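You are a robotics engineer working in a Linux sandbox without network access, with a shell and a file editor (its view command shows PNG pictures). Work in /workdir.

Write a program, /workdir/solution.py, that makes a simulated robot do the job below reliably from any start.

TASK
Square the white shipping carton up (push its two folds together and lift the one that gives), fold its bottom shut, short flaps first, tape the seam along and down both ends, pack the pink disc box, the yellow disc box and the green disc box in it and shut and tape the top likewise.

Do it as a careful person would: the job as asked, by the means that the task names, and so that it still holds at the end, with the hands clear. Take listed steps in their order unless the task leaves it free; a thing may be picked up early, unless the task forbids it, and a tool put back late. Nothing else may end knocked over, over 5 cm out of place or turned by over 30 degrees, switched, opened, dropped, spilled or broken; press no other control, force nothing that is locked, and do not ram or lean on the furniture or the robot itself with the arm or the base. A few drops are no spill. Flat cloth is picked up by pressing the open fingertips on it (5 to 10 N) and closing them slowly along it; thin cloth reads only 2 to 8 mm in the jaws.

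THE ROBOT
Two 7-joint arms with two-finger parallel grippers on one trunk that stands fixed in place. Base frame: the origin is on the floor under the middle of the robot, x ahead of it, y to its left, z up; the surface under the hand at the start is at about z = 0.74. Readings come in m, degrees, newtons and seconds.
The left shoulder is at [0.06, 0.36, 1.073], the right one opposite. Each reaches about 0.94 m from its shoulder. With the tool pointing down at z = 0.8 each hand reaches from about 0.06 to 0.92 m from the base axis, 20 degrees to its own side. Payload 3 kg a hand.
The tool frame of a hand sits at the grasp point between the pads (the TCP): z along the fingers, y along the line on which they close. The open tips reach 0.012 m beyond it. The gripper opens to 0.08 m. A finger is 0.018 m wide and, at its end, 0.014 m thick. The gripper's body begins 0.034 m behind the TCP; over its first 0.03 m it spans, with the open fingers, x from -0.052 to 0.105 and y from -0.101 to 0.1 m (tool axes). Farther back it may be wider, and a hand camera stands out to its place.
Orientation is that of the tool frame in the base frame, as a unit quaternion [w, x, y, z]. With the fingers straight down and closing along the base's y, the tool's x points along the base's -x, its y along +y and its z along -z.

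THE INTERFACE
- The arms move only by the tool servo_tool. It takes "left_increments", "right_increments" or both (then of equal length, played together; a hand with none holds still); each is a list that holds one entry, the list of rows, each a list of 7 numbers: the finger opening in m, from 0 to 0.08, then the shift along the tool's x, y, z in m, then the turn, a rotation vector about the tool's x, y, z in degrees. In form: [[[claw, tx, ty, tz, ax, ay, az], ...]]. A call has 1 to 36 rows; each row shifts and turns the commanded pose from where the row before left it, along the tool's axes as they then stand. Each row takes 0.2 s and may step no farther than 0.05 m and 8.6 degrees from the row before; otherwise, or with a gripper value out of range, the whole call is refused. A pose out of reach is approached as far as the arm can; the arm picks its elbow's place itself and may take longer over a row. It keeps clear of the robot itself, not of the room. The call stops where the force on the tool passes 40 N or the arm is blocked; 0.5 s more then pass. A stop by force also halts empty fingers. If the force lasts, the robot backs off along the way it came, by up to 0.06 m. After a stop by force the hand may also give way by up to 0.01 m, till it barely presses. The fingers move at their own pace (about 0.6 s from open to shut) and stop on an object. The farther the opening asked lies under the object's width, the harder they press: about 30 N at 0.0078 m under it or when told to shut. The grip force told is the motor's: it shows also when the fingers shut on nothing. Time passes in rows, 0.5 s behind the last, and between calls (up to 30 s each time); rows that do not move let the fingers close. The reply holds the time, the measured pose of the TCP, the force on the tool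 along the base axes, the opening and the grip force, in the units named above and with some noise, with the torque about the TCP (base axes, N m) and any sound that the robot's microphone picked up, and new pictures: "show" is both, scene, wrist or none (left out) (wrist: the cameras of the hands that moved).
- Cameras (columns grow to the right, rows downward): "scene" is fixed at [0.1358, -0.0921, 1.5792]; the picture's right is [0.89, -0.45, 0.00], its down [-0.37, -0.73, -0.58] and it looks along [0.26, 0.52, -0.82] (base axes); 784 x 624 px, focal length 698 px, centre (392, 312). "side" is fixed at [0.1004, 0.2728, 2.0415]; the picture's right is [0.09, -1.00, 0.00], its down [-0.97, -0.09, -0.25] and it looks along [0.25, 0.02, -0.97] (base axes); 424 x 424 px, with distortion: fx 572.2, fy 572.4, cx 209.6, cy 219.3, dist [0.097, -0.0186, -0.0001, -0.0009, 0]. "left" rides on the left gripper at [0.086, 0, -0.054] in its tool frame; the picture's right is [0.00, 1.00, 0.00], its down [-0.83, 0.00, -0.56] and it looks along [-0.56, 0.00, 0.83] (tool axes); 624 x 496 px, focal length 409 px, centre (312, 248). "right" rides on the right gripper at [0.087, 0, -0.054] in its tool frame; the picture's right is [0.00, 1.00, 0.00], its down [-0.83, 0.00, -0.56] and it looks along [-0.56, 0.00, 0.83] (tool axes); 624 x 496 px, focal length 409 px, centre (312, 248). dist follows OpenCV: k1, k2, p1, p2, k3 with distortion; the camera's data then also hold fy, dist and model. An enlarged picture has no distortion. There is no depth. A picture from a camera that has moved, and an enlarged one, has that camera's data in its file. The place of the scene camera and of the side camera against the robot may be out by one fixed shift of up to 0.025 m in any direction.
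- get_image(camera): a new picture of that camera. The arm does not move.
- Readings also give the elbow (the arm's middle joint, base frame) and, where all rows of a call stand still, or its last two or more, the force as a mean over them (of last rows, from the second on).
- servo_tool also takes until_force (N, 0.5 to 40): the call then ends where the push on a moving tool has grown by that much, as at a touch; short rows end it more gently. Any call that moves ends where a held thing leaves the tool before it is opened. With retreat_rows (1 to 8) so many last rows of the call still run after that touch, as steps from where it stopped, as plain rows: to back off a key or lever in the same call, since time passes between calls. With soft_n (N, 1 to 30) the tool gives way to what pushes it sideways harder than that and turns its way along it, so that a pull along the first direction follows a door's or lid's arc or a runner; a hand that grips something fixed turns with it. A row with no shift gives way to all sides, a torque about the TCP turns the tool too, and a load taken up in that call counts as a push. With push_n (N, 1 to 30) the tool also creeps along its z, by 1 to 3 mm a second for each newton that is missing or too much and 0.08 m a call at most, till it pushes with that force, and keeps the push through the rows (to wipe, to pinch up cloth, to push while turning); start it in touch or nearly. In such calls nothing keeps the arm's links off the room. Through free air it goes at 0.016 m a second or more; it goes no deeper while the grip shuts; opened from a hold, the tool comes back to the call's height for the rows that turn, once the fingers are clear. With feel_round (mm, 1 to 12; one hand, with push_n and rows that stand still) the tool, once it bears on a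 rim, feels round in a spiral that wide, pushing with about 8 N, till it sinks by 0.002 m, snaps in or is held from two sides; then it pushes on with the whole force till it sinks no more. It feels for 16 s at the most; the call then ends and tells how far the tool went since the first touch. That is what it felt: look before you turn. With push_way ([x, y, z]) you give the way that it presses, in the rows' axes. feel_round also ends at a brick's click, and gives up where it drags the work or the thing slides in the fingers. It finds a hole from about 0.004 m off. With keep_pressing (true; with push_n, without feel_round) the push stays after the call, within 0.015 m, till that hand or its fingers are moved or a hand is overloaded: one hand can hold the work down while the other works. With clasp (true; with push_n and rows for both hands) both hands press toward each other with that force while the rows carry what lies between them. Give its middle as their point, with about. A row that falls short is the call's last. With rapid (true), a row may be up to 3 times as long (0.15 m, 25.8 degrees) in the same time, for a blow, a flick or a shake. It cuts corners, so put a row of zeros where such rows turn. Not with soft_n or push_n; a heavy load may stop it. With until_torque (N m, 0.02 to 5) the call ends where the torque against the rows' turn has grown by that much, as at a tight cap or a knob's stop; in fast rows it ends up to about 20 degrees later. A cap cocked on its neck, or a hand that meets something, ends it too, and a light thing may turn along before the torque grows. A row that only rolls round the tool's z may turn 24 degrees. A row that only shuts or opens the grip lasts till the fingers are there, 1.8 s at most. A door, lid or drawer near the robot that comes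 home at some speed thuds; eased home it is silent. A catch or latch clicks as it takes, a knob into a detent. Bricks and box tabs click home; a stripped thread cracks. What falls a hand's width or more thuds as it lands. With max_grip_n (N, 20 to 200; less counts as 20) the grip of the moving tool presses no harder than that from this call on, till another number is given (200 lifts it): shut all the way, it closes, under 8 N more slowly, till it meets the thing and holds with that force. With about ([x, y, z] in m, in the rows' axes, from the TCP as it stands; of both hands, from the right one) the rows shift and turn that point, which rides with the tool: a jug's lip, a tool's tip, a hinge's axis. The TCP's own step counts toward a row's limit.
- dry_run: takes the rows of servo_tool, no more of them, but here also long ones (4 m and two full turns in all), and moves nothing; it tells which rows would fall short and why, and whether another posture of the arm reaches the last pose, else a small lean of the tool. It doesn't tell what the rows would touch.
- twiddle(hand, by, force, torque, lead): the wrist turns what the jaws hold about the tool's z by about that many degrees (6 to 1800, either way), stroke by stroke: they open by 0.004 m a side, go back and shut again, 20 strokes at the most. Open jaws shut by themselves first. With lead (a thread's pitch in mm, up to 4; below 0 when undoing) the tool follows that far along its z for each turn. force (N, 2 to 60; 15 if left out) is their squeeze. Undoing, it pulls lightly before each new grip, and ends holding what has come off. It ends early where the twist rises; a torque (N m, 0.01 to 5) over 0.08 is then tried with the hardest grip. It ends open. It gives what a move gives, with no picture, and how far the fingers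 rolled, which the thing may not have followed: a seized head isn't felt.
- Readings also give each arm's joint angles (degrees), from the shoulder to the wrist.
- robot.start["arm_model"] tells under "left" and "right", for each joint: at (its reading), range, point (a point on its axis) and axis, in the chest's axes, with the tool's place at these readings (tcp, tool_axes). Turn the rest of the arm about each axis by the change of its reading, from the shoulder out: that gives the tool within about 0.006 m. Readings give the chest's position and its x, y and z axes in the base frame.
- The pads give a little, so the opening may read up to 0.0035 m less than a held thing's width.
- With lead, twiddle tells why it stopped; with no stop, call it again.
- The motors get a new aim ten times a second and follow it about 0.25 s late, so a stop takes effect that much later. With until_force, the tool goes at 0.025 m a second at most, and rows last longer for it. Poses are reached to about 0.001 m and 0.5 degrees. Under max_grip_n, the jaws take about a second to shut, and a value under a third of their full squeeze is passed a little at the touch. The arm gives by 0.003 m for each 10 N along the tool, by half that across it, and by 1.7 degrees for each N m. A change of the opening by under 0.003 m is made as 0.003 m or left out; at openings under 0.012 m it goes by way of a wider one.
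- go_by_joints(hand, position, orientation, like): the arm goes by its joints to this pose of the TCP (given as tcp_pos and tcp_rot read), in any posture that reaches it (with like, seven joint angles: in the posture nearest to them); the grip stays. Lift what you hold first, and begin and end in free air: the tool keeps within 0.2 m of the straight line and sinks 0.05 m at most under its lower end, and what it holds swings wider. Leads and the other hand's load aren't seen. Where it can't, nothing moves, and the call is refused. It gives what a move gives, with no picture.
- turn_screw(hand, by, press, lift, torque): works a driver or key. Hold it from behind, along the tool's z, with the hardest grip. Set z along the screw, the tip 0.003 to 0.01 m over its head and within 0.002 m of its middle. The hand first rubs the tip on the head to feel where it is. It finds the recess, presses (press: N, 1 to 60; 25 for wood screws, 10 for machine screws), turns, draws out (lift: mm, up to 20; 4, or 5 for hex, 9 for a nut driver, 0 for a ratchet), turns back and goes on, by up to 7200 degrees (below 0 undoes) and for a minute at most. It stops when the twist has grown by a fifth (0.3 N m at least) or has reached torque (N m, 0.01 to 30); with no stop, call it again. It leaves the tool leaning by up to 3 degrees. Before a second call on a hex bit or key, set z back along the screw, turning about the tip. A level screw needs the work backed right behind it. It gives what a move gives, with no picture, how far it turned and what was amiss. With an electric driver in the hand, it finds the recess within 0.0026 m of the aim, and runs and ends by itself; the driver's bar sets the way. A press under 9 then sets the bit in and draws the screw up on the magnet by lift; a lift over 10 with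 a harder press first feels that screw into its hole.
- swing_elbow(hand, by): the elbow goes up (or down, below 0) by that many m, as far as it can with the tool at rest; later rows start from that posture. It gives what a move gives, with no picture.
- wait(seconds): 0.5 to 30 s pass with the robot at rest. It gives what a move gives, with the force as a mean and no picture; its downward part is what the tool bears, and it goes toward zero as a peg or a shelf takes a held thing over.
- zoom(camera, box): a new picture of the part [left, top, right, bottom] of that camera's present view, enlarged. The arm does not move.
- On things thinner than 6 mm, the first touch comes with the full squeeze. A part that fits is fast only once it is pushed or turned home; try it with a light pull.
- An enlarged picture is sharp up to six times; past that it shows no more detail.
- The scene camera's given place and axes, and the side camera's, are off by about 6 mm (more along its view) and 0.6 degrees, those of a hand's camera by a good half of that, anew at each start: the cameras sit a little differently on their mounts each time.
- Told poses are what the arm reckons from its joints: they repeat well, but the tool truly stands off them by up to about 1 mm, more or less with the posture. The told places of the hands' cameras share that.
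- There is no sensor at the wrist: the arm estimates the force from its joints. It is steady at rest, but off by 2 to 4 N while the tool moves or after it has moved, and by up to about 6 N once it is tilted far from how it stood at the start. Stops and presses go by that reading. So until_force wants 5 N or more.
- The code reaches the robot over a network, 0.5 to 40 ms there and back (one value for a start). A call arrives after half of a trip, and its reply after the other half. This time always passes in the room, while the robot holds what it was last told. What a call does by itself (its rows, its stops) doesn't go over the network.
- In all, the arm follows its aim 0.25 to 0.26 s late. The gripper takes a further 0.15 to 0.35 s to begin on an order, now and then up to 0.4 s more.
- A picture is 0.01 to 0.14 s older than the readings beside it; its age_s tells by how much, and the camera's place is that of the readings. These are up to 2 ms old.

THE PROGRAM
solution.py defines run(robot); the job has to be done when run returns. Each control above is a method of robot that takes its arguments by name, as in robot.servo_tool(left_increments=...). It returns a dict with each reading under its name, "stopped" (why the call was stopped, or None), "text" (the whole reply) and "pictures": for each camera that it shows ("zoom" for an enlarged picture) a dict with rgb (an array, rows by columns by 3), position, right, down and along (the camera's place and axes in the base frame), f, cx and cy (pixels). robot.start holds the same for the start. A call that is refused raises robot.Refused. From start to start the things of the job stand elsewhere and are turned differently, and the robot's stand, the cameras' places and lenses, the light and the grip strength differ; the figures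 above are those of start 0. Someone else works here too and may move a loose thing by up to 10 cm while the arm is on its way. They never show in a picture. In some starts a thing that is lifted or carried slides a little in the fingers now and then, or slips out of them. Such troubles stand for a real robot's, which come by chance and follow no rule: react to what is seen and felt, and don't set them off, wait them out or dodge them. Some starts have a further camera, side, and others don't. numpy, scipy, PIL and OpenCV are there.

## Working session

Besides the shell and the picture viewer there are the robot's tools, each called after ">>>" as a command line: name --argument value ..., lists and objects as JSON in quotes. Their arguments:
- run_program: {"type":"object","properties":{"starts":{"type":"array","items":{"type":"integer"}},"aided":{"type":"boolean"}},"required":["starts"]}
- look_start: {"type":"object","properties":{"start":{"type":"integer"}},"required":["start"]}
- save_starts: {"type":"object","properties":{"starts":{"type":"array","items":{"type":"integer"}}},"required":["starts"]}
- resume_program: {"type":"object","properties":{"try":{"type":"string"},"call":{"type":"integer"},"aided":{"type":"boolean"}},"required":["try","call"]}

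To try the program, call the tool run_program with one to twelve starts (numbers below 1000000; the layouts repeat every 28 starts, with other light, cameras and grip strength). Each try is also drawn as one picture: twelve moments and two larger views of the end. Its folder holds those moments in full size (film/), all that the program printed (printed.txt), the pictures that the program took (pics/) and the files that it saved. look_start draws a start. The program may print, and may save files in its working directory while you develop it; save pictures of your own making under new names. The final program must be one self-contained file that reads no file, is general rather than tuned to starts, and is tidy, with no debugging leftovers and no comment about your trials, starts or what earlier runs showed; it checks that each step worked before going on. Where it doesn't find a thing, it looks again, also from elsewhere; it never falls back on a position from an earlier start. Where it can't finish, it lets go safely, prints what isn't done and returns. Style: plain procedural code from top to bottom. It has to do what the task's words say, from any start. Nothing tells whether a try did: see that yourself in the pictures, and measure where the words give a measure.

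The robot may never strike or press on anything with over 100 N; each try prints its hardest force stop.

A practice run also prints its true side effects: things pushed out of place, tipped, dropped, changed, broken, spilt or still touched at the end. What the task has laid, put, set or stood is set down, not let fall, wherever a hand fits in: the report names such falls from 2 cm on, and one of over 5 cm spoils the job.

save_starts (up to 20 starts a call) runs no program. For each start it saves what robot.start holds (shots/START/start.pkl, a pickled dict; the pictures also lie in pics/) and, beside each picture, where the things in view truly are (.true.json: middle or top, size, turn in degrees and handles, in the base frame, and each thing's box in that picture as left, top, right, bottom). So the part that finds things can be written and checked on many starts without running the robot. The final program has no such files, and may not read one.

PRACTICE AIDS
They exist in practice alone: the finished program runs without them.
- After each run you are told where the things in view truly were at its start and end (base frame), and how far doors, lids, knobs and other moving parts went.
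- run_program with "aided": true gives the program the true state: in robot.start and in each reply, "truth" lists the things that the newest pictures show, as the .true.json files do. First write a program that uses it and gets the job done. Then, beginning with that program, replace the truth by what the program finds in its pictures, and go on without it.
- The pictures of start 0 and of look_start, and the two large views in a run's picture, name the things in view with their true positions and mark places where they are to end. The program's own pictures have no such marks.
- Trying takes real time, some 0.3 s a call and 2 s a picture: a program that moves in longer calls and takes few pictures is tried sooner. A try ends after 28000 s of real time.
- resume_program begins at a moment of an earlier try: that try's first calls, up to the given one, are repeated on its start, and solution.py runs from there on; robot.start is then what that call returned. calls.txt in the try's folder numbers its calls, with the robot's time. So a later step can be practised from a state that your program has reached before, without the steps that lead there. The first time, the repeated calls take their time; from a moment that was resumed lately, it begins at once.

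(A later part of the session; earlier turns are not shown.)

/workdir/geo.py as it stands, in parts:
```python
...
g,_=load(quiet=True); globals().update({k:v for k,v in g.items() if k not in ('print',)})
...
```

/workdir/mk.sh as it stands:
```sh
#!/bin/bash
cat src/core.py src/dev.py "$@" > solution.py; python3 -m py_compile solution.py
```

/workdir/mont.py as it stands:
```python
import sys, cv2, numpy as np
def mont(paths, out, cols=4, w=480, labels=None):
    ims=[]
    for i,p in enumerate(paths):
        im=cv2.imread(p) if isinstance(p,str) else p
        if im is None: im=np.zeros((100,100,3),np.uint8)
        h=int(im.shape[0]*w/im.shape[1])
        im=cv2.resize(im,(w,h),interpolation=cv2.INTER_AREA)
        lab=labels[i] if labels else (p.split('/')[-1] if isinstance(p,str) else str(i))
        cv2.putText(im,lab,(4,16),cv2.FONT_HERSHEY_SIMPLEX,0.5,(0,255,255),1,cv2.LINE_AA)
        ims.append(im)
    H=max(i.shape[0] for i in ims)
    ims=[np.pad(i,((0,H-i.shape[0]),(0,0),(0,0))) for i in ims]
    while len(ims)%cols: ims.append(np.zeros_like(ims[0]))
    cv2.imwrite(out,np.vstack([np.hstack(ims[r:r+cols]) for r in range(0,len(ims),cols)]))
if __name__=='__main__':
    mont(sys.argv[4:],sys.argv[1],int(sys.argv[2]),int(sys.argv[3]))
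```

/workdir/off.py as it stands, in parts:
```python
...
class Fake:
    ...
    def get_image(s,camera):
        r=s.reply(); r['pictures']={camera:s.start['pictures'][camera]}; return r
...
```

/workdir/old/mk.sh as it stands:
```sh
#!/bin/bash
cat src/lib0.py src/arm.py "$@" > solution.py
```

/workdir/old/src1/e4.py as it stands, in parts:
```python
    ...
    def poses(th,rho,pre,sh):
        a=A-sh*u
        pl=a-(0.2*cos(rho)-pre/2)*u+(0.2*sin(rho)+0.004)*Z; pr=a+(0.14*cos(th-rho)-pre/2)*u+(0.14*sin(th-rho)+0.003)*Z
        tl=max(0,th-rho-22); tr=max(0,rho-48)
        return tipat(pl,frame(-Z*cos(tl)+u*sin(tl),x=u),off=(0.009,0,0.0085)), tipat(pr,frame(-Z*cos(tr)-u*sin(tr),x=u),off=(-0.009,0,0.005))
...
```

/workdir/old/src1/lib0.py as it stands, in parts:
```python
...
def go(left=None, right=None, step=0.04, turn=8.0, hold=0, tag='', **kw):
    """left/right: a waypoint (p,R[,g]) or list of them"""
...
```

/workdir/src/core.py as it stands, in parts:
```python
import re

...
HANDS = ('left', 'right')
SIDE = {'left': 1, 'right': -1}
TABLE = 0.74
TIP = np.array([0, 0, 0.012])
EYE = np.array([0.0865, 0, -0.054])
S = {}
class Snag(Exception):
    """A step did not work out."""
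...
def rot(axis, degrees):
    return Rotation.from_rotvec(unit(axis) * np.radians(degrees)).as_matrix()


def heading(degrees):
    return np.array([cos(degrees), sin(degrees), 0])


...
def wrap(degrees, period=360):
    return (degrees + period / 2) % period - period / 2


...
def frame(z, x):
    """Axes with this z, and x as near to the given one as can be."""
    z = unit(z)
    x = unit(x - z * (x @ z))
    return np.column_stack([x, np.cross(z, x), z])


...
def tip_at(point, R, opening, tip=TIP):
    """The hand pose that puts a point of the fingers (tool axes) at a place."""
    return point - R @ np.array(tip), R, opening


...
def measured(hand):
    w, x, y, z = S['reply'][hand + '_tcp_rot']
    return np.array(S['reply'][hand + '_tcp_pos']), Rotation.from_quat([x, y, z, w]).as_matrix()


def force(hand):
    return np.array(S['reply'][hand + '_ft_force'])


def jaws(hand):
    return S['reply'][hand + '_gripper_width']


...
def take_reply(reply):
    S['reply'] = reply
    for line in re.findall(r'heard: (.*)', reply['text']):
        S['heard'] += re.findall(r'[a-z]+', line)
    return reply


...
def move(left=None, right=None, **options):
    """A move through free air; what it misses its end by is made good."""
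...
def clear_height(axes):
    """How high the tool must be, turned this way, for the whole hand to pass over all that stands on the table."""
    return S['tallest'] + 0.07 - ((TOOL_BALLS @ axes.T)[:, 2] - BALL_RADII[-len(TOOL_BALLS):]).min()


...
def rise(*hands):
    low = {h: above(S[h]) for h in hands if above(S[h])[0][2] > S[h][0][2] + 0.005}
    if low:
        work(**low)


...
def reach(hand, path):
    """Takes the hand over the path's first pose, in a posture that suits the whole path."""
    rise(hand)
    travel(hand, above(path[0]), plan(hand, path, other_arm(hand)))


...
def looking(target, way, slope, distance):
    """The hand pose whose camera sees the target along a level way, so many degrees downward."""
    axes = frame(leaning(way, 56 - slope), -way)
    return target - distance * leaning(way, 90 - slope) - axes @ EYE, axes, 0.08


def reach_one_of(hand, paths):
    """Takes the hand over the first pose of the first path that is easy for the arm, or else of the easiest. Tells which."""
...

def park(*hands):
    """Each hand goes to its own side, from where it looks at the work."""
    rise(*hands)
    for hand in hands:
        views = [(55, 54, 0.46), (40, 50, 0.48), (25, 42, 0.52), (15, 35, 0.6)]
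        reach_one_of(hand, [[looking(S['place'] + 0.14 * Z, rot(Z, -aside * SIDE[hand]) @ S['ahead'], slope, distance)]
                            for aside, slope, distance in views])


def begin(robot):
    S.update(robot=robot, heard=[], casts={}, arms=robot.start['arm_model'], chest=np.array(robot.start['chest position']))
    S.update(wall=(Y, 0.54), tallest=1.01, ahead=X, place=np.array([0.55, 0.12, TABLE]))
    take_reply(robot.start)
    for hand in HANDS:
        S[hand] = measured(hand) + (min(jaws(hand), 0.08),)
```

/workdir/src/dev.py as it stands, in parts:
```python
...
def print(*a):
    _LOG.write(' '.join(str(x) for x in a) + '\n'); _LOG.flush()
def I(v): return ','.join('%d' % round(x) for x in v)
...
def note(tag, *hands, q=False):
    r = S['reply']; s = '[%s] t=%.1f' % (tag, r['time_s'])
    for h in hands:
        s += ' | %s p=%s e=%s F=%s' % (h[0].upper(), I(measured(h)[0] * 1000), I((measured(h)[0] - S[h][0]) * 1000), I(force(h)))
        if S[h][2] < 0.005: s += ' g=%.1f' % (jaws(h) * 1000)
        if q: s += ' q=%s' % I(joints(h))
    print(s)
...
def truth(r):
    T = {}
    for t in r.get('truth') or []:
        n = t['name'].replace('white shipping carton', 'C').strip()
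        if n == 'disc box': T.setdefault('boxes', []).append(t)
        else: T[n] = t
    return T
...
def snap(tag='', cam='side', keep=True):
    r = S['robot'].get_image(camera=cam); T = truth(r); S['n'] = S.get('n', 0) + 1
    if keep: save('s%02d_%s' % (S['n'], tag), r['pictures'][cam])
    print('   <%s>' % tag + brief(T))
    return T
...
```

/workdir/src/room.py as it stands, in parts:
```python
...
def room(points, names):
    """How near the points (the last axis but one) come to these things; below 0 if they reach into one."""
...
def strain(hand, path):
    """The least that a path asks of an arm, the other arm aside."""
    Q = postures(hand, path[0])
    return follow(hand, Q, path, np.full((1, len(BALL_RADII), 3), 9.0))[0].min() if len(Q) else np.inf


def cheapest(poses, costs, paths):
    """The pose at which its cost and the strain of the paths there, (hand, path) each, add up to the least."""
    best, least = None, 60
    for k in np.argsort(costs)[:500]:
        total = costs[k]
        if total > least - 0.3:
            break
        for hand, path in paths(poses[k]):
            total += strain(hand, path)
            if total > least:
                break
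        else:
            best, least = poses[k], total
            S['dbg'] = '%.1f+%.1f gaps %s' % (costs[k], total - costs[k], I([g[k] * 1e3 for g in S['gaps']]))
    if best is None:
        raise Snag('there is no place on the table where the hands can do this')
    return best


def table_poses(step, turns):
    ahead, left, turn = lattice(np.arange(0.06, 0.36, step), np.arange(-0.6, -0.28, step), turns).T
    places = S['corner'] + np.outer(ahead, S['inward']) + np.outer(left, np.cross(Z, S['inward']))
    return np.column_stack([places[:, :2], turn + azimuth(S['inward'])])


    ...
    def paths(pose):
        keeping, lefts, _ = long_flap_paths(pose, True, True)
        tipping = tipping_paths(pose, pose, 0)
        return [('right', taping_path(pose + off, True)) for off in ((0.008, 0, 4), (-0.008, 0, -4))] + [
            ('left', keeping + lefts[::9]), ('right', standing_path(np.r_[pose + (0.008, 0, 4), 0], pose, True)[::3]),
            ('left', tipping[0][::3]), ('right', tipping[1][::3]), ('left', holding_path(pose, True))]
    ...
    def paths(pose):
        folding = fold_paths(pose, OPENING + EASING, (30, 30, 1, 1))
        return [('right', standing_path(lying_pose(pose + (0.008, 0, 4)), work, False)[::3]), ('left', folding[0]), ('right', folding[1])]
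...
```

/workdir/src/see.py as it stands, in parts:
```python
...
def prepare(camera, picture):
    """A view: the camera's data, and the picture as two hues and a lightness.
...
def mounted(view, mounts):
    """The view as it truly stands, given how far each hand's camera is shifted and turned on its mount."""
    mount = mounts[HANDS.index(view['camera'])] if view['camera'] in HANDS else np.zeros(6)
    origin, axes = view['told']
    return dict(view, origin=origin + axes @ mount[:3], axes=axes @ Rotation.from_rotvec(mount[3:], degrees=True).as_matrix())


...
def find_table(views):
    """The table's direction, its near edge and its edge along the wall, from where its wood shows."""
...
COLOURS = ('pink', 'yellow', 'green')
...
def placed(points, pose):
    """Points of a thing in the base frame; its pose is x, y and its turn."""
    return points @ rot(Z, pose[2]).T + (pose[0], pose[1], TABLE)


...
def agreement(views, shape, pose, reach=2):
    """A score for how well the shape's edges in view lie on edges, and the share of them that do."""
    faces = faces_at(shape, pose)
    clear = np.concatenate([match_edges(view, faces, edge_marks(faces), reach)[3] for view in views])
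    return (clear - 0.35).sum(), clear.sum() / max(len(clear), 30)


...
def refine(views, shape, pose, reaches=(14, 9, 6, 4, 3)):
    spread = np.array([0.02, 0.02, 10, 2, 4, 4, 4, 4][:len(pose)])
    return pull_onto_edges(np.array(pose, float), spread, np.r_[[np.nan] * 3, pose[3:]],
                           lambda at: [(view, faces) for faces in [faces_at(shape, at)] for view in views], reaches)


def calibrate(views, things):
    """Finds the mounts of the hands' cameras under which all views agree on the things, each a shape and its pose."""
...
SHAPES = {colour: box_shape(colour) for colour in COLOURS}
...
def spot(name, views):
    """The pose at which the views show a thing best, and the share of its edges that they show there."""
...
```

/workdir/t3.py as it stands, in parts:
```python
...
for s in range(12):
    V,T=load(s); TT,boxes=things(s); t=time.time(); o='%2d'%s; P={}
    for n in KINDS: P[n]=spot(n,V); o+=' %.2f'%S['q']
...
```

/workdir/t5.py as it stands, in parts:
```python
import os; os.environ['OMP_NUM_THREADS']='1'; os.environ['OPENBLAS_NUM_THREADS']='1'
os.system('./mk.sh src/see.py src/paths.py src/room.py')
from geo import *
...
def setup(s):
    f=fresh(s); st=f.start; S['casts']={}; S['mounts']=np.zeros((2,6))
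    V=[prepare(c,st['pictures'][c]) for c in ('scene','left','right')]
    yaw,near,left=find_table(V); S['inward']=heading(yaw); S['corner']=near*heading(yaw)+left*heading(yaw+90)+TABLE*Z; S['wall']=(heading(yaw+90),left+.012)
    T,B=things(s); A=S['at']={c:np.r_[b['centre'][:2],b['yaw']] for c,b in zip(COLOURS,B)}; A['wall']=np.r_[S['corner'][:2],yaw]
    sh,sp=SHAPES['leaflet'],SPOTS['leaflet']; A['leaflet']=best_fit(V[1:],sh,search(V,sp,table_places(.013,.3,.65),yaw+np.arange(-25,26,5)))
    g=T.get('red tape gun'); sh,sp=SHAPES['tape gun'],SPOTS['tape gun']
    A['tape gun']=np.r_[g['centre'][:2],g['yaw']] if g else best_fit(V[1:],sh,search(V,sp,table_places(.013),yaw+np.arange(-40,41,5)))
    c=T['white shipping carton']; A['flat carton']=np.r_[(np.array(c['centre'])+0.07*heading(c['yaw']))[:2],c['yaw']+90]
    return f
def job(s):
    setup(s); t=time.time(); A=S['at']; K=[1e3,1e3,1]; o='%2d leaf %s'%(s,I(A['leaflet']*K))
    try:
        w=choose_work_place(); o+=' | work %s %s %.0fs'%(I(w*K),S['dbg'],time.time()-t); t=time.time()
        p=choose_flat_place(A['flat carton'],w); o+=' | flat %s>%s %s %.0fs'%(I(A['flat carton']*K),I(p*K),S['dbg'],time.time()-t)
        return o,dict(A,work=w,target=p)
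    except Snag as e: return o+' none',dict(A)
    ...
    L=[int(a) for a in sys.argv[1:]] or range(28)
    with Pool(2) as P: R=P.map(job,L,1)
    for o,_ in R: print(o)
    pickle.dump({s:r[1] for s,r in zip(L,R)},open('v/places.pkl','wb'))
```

```bash
cd /workdir; python3 - <<'E'
s=open('src/room.py').read()
a=s.index('def cheapest'); b=s.index('def table_poses')
s=s[:a]+'''def cheapest(poses, costs, paths):
    """The pose at which its cost and the strain of the paths there, (hand, path) each, add up to the least.
    A pose that strains the arms tells against those near it."""
    feared, totals = np.zeros(len(poses)), {}
    for _ in range(50):
        k = np.argmin(costs + feared)
        if k in totals:
            break
        load = sum(min(strain(hand, path), 20) for hand, path in paths(poses[k]))
        totals[k] = costs[k] + load
        feared = np.maximum(feared, min(load, 20) * (1 - np.linalg.norm((poses - poses[k]) / (0.07, 0.07, 30), axis=1)))
        feared[k] = load
    best = min(totals, key=totals.get)
    S['dbg'] = '%.1f+%.1f n=%d gaps %s' % (costs[best], totals[best] - costs[best], len(totals), I([g[best] * 1e3 for g in S['gaps']]))
    S['dbg'] += ' ' + ','.join('%.1f' % strain(*p) for p in paths(poses[best]))
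    if totals[best] > 40:
        raise Snag('there is no place on the table where the hands can do this')
    return poses[best]


'''+s[b:]
open('src/room.py','w').write(s)
s=open('t5.py').read()
s=s.replace("    g=T.get(","    if s<12:\n        pics,_=pickle.load(open('runs/053_start%d/g01_survey.pkl'%s,'rb')); A['leaflet']=spot('leaflet',[prepare(c,pics[c]) for c in HANDS])[0]\n    if s==19: A['leaflet']=np.array([.8,.2,0])\n    g=T.get(")
s=s.replace("with Pool(2) as P: R=P.map(job,L,1)\n    for o,_ in R: print(o)","R=[]\n    with Pool(2) as P:\n        for r in P.imap(job,L,1): R.append(r); print(r[0],flush=True)")
s=s.replace("o='%2d leaf %s'%(s,I(A['leaflet']*K))","o='%2d'%s")
open('t5.py','w').write(s)
E
time timeout 560 python3 t5.py
```

```text
 0 | work 429,66,6 4.1+22.6 n=50 gaps 122,126,228,9,14 0.9,21.9,0.3,0.2,0.5,0.0,0.7 20s | flat 454,189,10>360,180,-20 1.2+2.4 n=22 gaps 64,62,161,31,86 0.0,0.7,1.6 9s
 1 | work 541,98,5 0.5+0.7 n=12 gaps 24,112,24,54,60 0.1,0.3,0.0,0.2,0.0,0.0,0.0 6s | flat 623,165,-9>529,80,-6 0.6+2.2 n=45 gaps 34,162,45,20,137 0.0,0.6,1.6 13s
 2 | work 560,50,6 0.5+0.8 n=14 gaps 42,36,195,34,106 0.2,0.2,0.0,0.4,0.0,0.0,0.0 6s | flat 555,97,2>563,47,-30 4.5+2.2 n=11 gaps 25,107,142,8,133 0.0,0.6,1.6 7s
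 3 | work 456,104,8 0.3+3.3 n=15 gaps 48,57,170,42,35 0.4,1.1,0.1,0.6,0.5,0.0,0.6 7s | flat 500,120,-38>444,121,2 0.2+2.3 n=50 gaps 68,42,98,33,109 0.0,0.7,1.6 13s
 4 | work 528,126,6 0.1+0.8 n=18 gaps 70,44,157,42,86 0.1,0.4,0.0,0.1,0.1,0.0,0.1 7s | flat 564,152,-75>555,180,-10 0.5+2.3 n=50 gaps 70,42,86,27,104 0.0,0.6,1.6 13s
 5 | work 512,127,5 0.0+1.1 n=21 gaps 73,65,134,54,84 0.1,0.6,0.0,0.1,0.1,0.0,0.1 9s | flat 487,236,32>461,143,-11 0.3+2.2 n=50 gaps 98,65,164,38,135 0.0,0.6,1.6 13s
 6 | work 512,100,7 0.1+1.2 n=9 gaps 159,54,101,49,41 0.2,0.4,0.0,0.3,0.1,0.0,0.2 4s | flat 584,241,82>469,144,-4 0.4+2.2 n=16 gaps 99,39,94,35,148 0.0,0.6,1.6 8s
 7 | work 487,129,12 0.8+1.7 n=20 gaps 24,132,79,43,18 0.2,0.3,0.1,0.3,0.3,0.0,0.5 8s | flat 492,137,-21>492,137,-21 -0.1+2.2 n=50 gaps 33,79,121,84,27 0.0,0.6,1.6 13s
 8 none
 9 | work 569,75,0 0.8+0.7 n=11 gaps 33,128,106,20,56 0.1,0.4,0.0,0.1,0.0,0.0,0.0 5s | flat 608,153,-59>560,150,-35 3.0+2.3 n=2 gaps 18,106,25,14,72 0.0,0.6,1.6 5s
10 | work 606,30,0 1.4+0.5 n=7 gaps 112,46,97,18,49 0.1,0.1,0.0,0.2,0.0,0.0,0.0 4s | flat 707,96,-18>570,165,-15 3.4+2.3 n=5 gaps 31,11,22,36,140 0.0,0.6,1.6 5s
11 | work 524,96,8 0.4+0.9 n=16 gaps 58,24,111,26,95 0.2,0.3,0.0,0.3,0.1,0.0,0.1 6s | flat 583,142,-39>485,188,-34 8.4+2.3 n=1 gaps 47,9,2,63,138 0.1,0.6,1.6 5s
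12 | work 546,102,0 0.1+1.0 n=12 gaps 52,125,44,54,131 0.1,0.8,0.0,0.1,0.0,0.0,0.0 5s | flat 709,120,3>489,121,0 0.8+2.2 n=8 gaps 74,112,40,18,243 0.0,0.6,1.6 7s
13 | work 548,66,0 0.4+1.0 n=33 gaps 24,101,77,42,49 0.2,0.6,0.0,0.2,0.0,0.0,0.0 12s | flat 511,117,-5>455,60,-20 0.7+2.2 n=50 gaps 58,150,79,27,157 0.0,0.6,1.6 13s
14 | work 545,92,8 0.2+0.6 n=11 gaps 54,121,190,27,52 0.1,0.2,0.0,0.3,0.0,0.0,0.0 5s | flat 585,134,26>510,148,-18 0.9+2.2 n=38 gaps 38,106,123,22,122 0.0,0.6,1.6 11s
15 | work 560,-8,-2 1.4+1.8 n=25 gaps 198,82,94,18,55 0.5,0.6,0.0,0.6,0.0,0.0,0.0 10s | flat 617,107,1>453,32,-22 0.9+2.2 n=50 gaps 138,92,128,24,166 0.0,0.6,1.6 13s
16 | work 609,9,0 1.0+0.6 n=17 gaps 157,109,39,54,54 0.1,0.1,0.0,0.3,0.0,0.0,0.0 7s | flat 615,75,1>555,30,-5 0.2+2.2 n=50 gaps 189,102,54,41,131 0.0,0.6,1.6 13s
17 | work 564,19,2 1.2+1.2 n=20 gaps 207,190,98,18,84 0.3,0.4,0.0,0.5,0.0,0.0,0.0 8s | flat 563,188,12>510,147,2 1.5+2.2 n=29 gaps 120,123,32,18,153 0.0,0.6,1.6 9s
18 | work 551,89,8 0.2+0.5 n=13 gaps 52,42,65,43,58 0.1,0.1,0.0,0.2,0.0,0.0,0.0 6s | flat 477,84,1>477,84,1 -0.7+2.2 n=16 gaps 96,51,78,70,191 0.0,0.6,1.6 8s
19 | work 533,69,7 1.5+1.0 n=13 gaps 49,138,189,13,67 0.3,0.3,0.0,0.4,0.0,0.0,0.0 5s | flat 672,201,2>499,131,-24 1.1+2.2 n=24 gaps 44,121,121,22,115 0.0,0.6,1.6 9s
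20 | work 556,124,6 0.4+0.7 n=24 gaps 75,32,51,24,62 0.3,0.2,0.0,0.2,0.0,0.0,0.0 10s | flat 609,154,-16>460,175,10 3.0+2.4 n=2 gaps 89,20,33,18,184 0.0,0.7,1.6 6s
21 | work 581,14,-4 1.4+1.2 n=24 gaps 170,68,114,18,28 0.2,0.6,0.0,0.3,0.0,0.0,0.0 10s | flat 469,167,5>457,73,-24 1.1+2.2 n=39 gaps 58,90,121,26,129 0.0,0.6,1.6 12s
22 | work 508,-2,1 0.7+2.6 n=20 gaps 111,112,212,32,107 0.9,1.1,0.0,0.6,0.0,0.0,0.0 8s | flat 570,120,0>495,94,-14 0.8+2.2 n=50 gaps 58,61,120,22,152 0.0,0.6,1.6 13s
23 | work 559,61,6 0.5+0.7 n=12 gaps 24,66,118,55,132 0.2,0.2,0.0,0.4,0.0,0.0,0.0 5s | flat 551,100,4>532,39,0 0.3+2.2 n=50 gaps 39,49,137,25,225 0.0,0.6,1.6 12s
24 | work 552,115,6 0.3+1.0 n=20 gaps 24,122,71,55,189 0.1,0.2,0.5,0.2,0.0,0.0,0.0 7s | flat 640,106,-10>525,70,-10 0.7+2.2 n=11 gaps 21,91,65,26,249 0.0,0.6,1.6 7s
25 none
26 | work 546,142,6 0.2+0.8 n=19 gaps 44,38,150,42,53 0.3,0.3,0.0,0.1,0.0,0.0,0.0 7s | flat 610,152,4>570,175,-15 0.7+2.3 n=50 gaps 49,24,47,26,63 0.0,0.6,1.6 12s
27 | work 469,95,6 0.9+2.8 n=23 gaps 82,62,116,47,17 0.4,1.1,0.1,0.6,0.3,0.0,0.4 9s | flat 516,286,-11>490,140,-5 0.3+2.2 n=50 gaps 90,54,109,34,67 0.0,0.6,1.6 12s
real	4m19.222s
user	7m33.968s
sys	0m40.582s
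```

```bash
cd /workdir; cp src/job.py old/job1.py; python3 - <<'E'
s=open('src/core.py').read()
s=s.replace("return S['tallest'] + 0.07","return TALLEST + 0.07").replace("TABLE = 0.74\n","TABLE, TALLEST = 0.74, 1.01\n")
a=s.index('def begin')
s=s[:a]+'''def begin(robot):
    S.update(robot=robot, arms=robot.start['arm_model'], chest=np.array(robot.start['chest position']),
             heard=[], casts={}, mounts=np.zeros((2, 6)), at={})
    take_reply(robot.start)
    for hand in HANDS:
        S[hand] = measured(hand) + (min(jaws(hand), 0.08),)
'''
s=s.replace('''            reach_one_of(hand, [[looking(S['place']''','''XX''')
s=s.replace('''def park(*hands):
    """Each hand goes to its own side, from where it looks at the work."""
    rise(*hands)
    for hand in hands:
        views = [(55, 54, 0.46), (40, 50, 0.48), (25, 42, 0.52), (15, 35, 0.6)]
        reach_one_of(hand, [[looking(S['place'] + 0.14 * Z, rot(Z, -aside * SIDE[hand]) @ S['ahead'], slope, distance)]
                            for aside, slope, distance in views])
''','''def park(*hands):
    """Each hand goes to its own side, from where it looks at the work."""
    rise(*hands)
    x, y, yaw = S['work']
    for hand in sorted(hands, reverse=True):
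        views = [(55, 54, 0.46), (40, 50, 0.48), (25, 42, 0.52), (15, 35, 0.6)]
        reach_one_of(hand, [[looking(np.array([x, y, TABLE + 0.14]), heading(yaw - aside * SIDE[hand]), slope, distance)]
                            for aside, slope, distance in views])
''')
open('src/core.py','w').write(s)
E
cat > src/find.py <<'E'


# ---------------------------------------------------------------- finding things

CLEAR = 0.45


def look(*hands):
    return [prepare(hand, S['robot'].get_image(camera=hand)['pictures'][hand]) for hand in hands or HANDS]


def lookouts(name):
    """Views from where the hands are, then from over a thing's last place and from over each part of the table."""
    yield look()
    inward, left = S['inward'], np.cross(Z, S['inward'])
    targets = [placed(0.05 * Z, S['at'][name])] if name in S['at'] else []
    for target in targets + [S['corner'] + 0.25 * inward - aside * left for aside in (0.45, 0.15, 0.75)]:
        hand = HANDS[int((target - placed(0 * Z, S['work'])) @ left < 0.05)]
        try:
            reach_one_of(hand, [[looking(target, rot(Z, turn) @ inward, 62, 0.45)] for turn in (0, -25, 25, -50, 50)])
        except Snag:
            continue
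        yield look(hand)
        park(hand)


def find(name, views=None):
    """Notes a thing's pose, and gives the views that show it."""
    for views in itertools.chain([views] if views else [], lookouts(name)):
        pose, share = spot(name, views)
        judge(name, pose, share)
        if share > CLEAR:
            S['at'][name] = pose
            return views
    raise Snag('the %s is not found' % name)


def survey():
    """Finds the table and all that stands on it, and how the hands' cameras sit on their mounts."""
    first = [prepare(camera, S['robot'].start['pictures'][camera]) for camera in HANDS + ('scene',)]
    yaw, near, left = find_table(first)
    corner = near * heading(yaw) + left * heading(yaw + 90) + TABLE * Z
    S['at']['wall'] = np.r_[corner[:2], yaw]
    S.update(inward=heading(yaw), corner=corner, wall=(heading(yaw + 90), left + 0.012),
             work=np.r_[placed(np.array([0.2, -0.43, 0]), S['at']['wall'])[:2], yaw])
    park(*HANDS)
    views = look()
    seen = [(shape, pose) for name, shape in SHAPES.items() for pose, share in [spot(name, views)] if share > 0.3]
    calibrate(views + first[:2], seen)
    for name in list(SHAPES):
        find(name, [mounted(view, S['mounts']) for view in views])


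def same_place(pose, other, shift=0.008, turn=4):
    return np.linalg.norm(pose[:2] - other[:2]) < shift and abs(wrap(pose[2] - other[2], 180)) < turn


def seen_again(name, *hands):
    """A thing's pose as these hands see it now, if it is near where it was."""
    shape, views = SHAPES[name], look(*hands)
    pose = refine(views, shape, S['at'][name])
    share = agreement(views, shape, pose, 3)[1]
    judge(name, pose, share, 'again')
    return pose if share > 0.4 and same_place(pose, S['at'][name], 0.012, 12) else None


def approach(name, go, *hands):
    """go() takes the hands over a thing. It is called anew if the thing has been moved meanwhile. Gives what go() gives."""
    for _ in range(4):
        planned, outcome, pose = S['at'][name], go(), seen_again(name, *hands)
        if pose is not None and same_place(pose, planned):
            return outcome
        park(*hands)
        find(name)
        if same_place(S['at'][name], planned):
            return go()
    raise Snag('the %s does not stay in its place' % name)
E
cat >> src/dev.py <<'E'
def true_pose(name, T, guess):
    if name in COLOURS and T.get('boxes'):
        b = min(T['boxes'], key=lambda b: np.linalg.norm(np.array(b['centre'][:2]) - guess[:2])); return np.r_[b['centre'][:2], b['yaw']]
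    if name == 'tape gun' and 'red tape gun' in T: return np.r_[T['red tape gun']['centre'][:2], T['red tape gun']['yaw']]
    if name == 'flat carton' and 'C' in T: c = T['C']; return np.r_[(np.array(c['centre']) + 0.07 * heading(c['yaw']))[:2], c['yaw'] + 90]
    if name == 'carton' and 'C' in T and 'C back wall' in T:
        a, b = np.array(T['C']['centre']), np.array(T['C back wall']['centre']); return np.r_[(a + b)[:2] / 2, T['C']['yaw'] if abs(a[2] - b[2]) < .01 and T['C'].get('tilt', 0) % 180 < 45 or 1 else 0]
def judge(name, pose, share, tag='see'):
    T = S.get('T', {}); t = true_pose(name, T, pose); K = np.r_[1e3, 1e3, np.ones(len(pose) - 2)]
    if not S.get('mute'): print('  %s %s %s q%.2f' % (tag, name[:4], I(pose * K), share), '' if t is None else 'err ' + I(np.r_[(pose[:2] - t[:2]) * 1e3, wrap(pose[2] - t[2], 90)]))
class Spy:
    """keeps the truth and pictures of the newest looks"""
    def __init__(s, robot): s.r = robot; s.last = None
    def __getattr__(s, k):
        f = getattr(s.r, k)
        if k in ('start', 'Refused'): return f
        def g(**a):
            r = f(**a); S['ncalls'] = S.get('ncalls', 0) + 1
            if k == 'get_image':
                if s.last != k: S['T'] = {}; S['g'] = S.get('g', 0) + 1; S['pics'] = {}
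                t = truth(r); t['boxes'] = S['T'].get('boxes', []) + t.get('boxes', []); S['T'].update(t); S['pics'].update(r['pictures'])
                if not S.get('offline'): pickle.dump((S['pics'], S['T'], {k: S.get(k) for k in KEEP}), open('g%02d.pkl' % S['g'], 'wb'))
            s.last = k
            return r
        return g
KEEP = ('at', 'mounts', 'casts', 'inward', 'corner', 'wall', 'work', 'form', 'held')
E
sed -i 's/^import re$/import itertools\nimport re/' src/core.py
cat > src/x1.py <<'E'
def run(robot):
    begin(Spy(robot))
    survey()
    flat=S['at']['flat carton']
    def pose(at,z): return tip_at(placed(z*Z,at),frame(-Z,-heading(at[2]-flat[2])),0.08)
    goal=flat+(-0.04,-0.03,0); goal2=goal+(0,0,-40)
    reach('right',[pose(flat,0.01),pose(goal,0.01),pose(goal2,0.01)])
    seen_again('flat carton','right')
    move(right=pose(flat,0.03))
    note('free','right')
    for z in (0.010,0.008,0.006,0.004,0.002,0,-0.002):
        work(right=pose(flat,z),step=0.005,hold=3); note('z %.3f'%z,'right')
        if force('right')[2]>9: break
    snap('a')
    work(right=pose(goal,z),step=0.006,hold=2); note('moved','right'); snap('b')
    work(right=pose(goal2,z),step=0.006,turn=3,hold=2); note('turned','right'); snap('c')
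    park('right'); find('flat carton')
E
./mk.sh src/see.py src/paths.py src/room.py src/find.py src/x1.py; cat mk.sh show.sh
```

```text
#!/bin/bash
cat src/core.py src/dev.py "$@" > solution.py; python3 -m py_compile solution.py
#!/bin/bash
# show.sh [cols] [w] [maxchars]: montage of the s*.png of the newest run
R=$(ls -d runs/* | tail -1); rm -f v/a.png; ls $R/s[0-9]*.png >/dev/null 2>&1 && python3 mont.py v/a.png ${1:-4} ${2:-400} $R/s[0-9]*.png; echo $R; cut -c1-${3:-250} $R/log.txt; date
```

>>> run_program --starts '[6]' --aided true

```text
start 6: the program crashed; ended at 5 s after 5 calls; force stops 0; side effects: none; picture: runs/054_start6/film.png
truly, at the start (base frame, m): white shipping carton middle [0.515, 0.251, 0.741], turned -8.0 degrees; disc box middle [0.685, 0.446, 0.778], turned -130.0 degrees; white shipping carton inside top [0.509, 0.206, 0.813], turned -8.0 degrees; disc box middle [0.575, 0.428, 0.778], turned -130.0 degrees; disc box middle [0.475, 0.501, 0.778], turned -166.0 degrees; white shipping carton left top flap middle [0.497, 0.336, 0.747], turned to 0.0 degrees (shut 90.0, open 0.0); white shipping carton left wall middle [0.485, 0.255, 0.747], turned to 2.0 degrees (shut 90.0, open 0.0); white shipping carton front top flap middle [0.527, 0.335, 0.742], turned to 0.0 degrees (shut 90.0, open 0.0); white shipping carton left bottom flap middle [0.473, 0.174, 0.747], turned to 0.0 degrees (shut 90.0, open 0.0); white shipping carton front bottom flap middle [0.503, 0.166, 0.741], turned to 0.0 degrees (shut 90.0, open 0.0); red tape gun middle [0.626, -0.115, 0.769], turned 23.0 degrees; white shipping carton back bottom flap middle [0.641, 0.146, 0.75], turned to 0.0 degrees (shut 90.0, open 0.0); white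 shipping carton right bottom flap middle [0.671, 0.145, 0.744], turned to -0.0 degrees (shut 90.0, open 0.0); white shipping carton back wall middle [0.653, 0.231, 0.75], turned to 178.0 degrees (shut 90.0, open 0.0); white shipping carton right wall middle [0.683, 0.226, 0.744], turned to 2.0 degrees (shut 90.0, open 0.0); white shipping carton back top flap middle [0.666, 0.315, 0.75], turned to 0.0 degrees (shut 90.0, open 0.0)
truly, at the end (base frame, m): white shipping carton middle [0.515, 0.251, 0.741], turned -8.0 degrees; disc box middle [0.685, 0.446, 0.778], turned -130.0 degrees; white shipping carton inside top [0.509, 0.206, 0.813], turned -8.0 degrees; disc box middle [0.575, 0.428, 0.778], turned -130.0 degrees; disc box middle [0.475, 0.501, 0.778], turned -166.0 degrees
truly, parts that move: white shipping carton left top flap turns from 90 (shut) to 0 (open) degrees: 0 at the start, 0 to 0 on the way, 0 at the end; white shipping carton left wall turns from 90 (shut) to 0 (open) degrees: 2 at the start, 2 to 2 on the way, 2 at the end; white shipping carton front top flap turns from 90 (shut) to 0 (open) degrees: 0 at the start, 0 to 0 on the way, 0 at the end; white shipping carton left bottom flap turns from 90 (shut) to 0 (open) degrees: 0 at the start, 0 to 0 on the way, 0 at the end; white shipping carton front bottom flap turns from 90 (shut) to 0 (open) degrees: 0 at the start, 0 to 0 on the way, 0 at the end; white shipping carton back bottom flap turns from 90 (shut) to 0 (open) degrees: 0 at the start, 0 to 0 on the way, 0 at the end; white shipping carton right bottom flap turns from 90 (shut) to 0 (open) degrees: -0 at the start, -0 to -0 on the way, -0 at the end; white shipping carton back wall turns from 90 (shut) to 0 (open) degrees: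 178 at the start, 178 to 178 on the way, 178 at the end
Traceback (most recent call last):
  File "solution.py", line 1168, in run
    reach('right',[pose(flat,0.01),pose(goal,0.01),pose(goal2,0.01)])
    ~~~~~^^^^^^^^^^^^^^^^^^^^^^^^^^^^^^^^^^^^^^^^^^^^^^^^^^^^^^^^^^^^
  File "solution.py", line 343, in reach
    travel(hand, above(path[0]), plan(hand, path, other_arm(hand)))
    ~~~~~~^^^^^^^^^^^^^^^^^^^^^^^^^^^^^^^^^^^^^^^^^^^^^^^^^^^^^^^^^
  File "solution.py", line 337, in travel
    raise Snag('the %s arm has no posture for the next move' % hand)
<run_path>.Snag: the right arm has no posture for the next move
```

```bash
cd /workdir; cat runs/054_start6/log.txt; sed -i "s/'right'/'left'/g; s/right=/left=/g" src/x1.py; ./mk.sh src/see.py src/paths.py src/room.py src/find.py src/x1.py
```

```text
  see pink 685,443,50 q0.74 err 0,-3,0
  see yell 575,425,50 q0.71 err 0,-3,0
  see gree 475,498,13 q0.81 err 0,-3,-1
  see tape 627,-116,22 q0.88 
  see leaf 766,290,-6 q0.88 
  see flat 585,238,82 q0.65 err 1,-3,0
```

>>> run_program --starts '[6]' --aided true

```text
start 6: the program ran to its end; ended at 30 s after 20 calls; force stops 0; side effects: none; picture: runs/055_start6/film.png
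truly, at the start (base frame, m): white shipping carton middle [0.515, 0.251, 0.741], turned -8.0 degrees; disc box middle [0.685, 0.446, 0.778], turned -130.0 degrees; white shipping carton inside top [0.509, 0.206, 0.813], turned -8.0 degrees; disc box middle [0.575, 0.428, 0.778], turned -130.0 degrees; disc box middle [0.475, 0.501, 0.778], turned -166.0 degrees; white shipping carton left top flap middle [0.497, 0.336, 0.747], turned to 0.0 degrees (shut 90.0, open 0.0); white shipping carton left wall middle [0.485, 0.255, 0.747], turned to 2.0 degrees (shut 90.0, open 0.0); white shipping carton front top flap middle [0.527, 0.335, 0.742], turned to 0.0 degrees (shut 90.0, open 0.0); white shipping carton left bottom flap middle [0.473, 0.174, 0.747], turned to 0.0 degrees (shut 90.0, open 0.0); white shipping carton front bottom flap middle [0.503, 0.166, 0.741], turned to 0.0 degrees (shut 90.0, open 0.0); red tape gun middle [0.626, -0.115, 0.769], turned 23.0 degrees; white shipping carton back bottom flap middle [0.641, 0.146, 0.75], turned to 0.0 degrees (shut 90.0, open 0.0); white shipping carton right bottom flap middle [0.671, 0.145, 0.744], turned to -0.0 degrees (shut 90.0, open 0.0); white shipping carton back wall middle [0.653, 0.231, 0.75], turned to 178.0 degrees (shut 90.0, open 0.0); white shipping carton right wall middle [0.683, 0.226, 0.744], turned to 2.0 degrees (shut 90.0, open 0.0); white shipping carton back top flap middle [0.666, 0.315, 0.75], turned to 0.0 degrees (shut 90.0, open 0.0)
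truly, at the end (base frame, m): white shipping carton middle [0.5, 0.263, 0.741], turned -47.0 degrees; disc box middle [0.685, 0.446, 0.778], turned -130.0 degrees; white shipping carton inside top [0.467, 0.233, 0.813], turned -47.0 degrees; disc box middle [0.575, 0.428, 0.778], turned -130.0 degrees; disc box middle [0.475, 0.501, 0.778], turned -166.0 degrees
truly, parts that move: white shipping carton left top flap turns from 90 (shut) to 0 (open) degrees: 0 at the start, 0 to 0 on the way, 0 at the end; white shipping carton left wall turns from 90 (shut) to 0 (open) degrees: 2 at the start, 2 to 2 on the way, 2 at the end; white shipping carton front top flap turns from 90 (shut) to 0 (open) degrees: 0 at the start, 0 to 0.1 on the way, 0.1 at the end; white shipping carton left bottom flap turns from 90 (shut) to 0 (open) degrees: 0 at the start, 0 to 0 on the way, 0 at the end; white shipping carton front bottom flap turns from 90 (shut) to 0 (open) degrees: 0 at the start, 0 to 0.2 on the way, 0.2 at the end; white shipping carton back bottom flap turns from 90 (shut) to 0 (open) degrees: 0 at the start, 0 to 0 on the way, 0 at the end; white shipping carton right bottom flap turns from 90 (shut) to 0 (open) degrees: -0 at the start, -0 to 0.1 on the way, 0.1 at the end; white shipping carton back wall turns from 90 (shut) to 0 (open) degrees: 178 at the start, 178 to 178 on the way, 178 at the end
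```

```bash
cd /workdir; ./show.sh 3 424 | tail -n +8
```

```text
  again flat 588,236,82 q0.59 
[free] t=15.3 | L p=585,238,782 e=0,-1,0 F=0,-2,0
[z 0.010] t=17.2 | L p=585,238,764 e=0,0,2 F=0,0,2
[z 0.008] t=18.5 | L p=586,238,764 e=0,0,3 F=-2,1,6
[z 0.006] t=19.8 | L p=586,238,764 e=1,0,5 F=-4,1,10
   <a> rw=2
[moved] t=22.5 | L p=548,209,764 e=3,1,6 F=2,1,10
   <b> rw=2
[turned] t=26.3 | L p=548,209,764 e=3,0,6 F=2,-1,9
   <c> rw=2
  see flat 548,209,43 q0.64 err 0,-2,0
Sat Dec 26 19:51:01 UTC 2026
```

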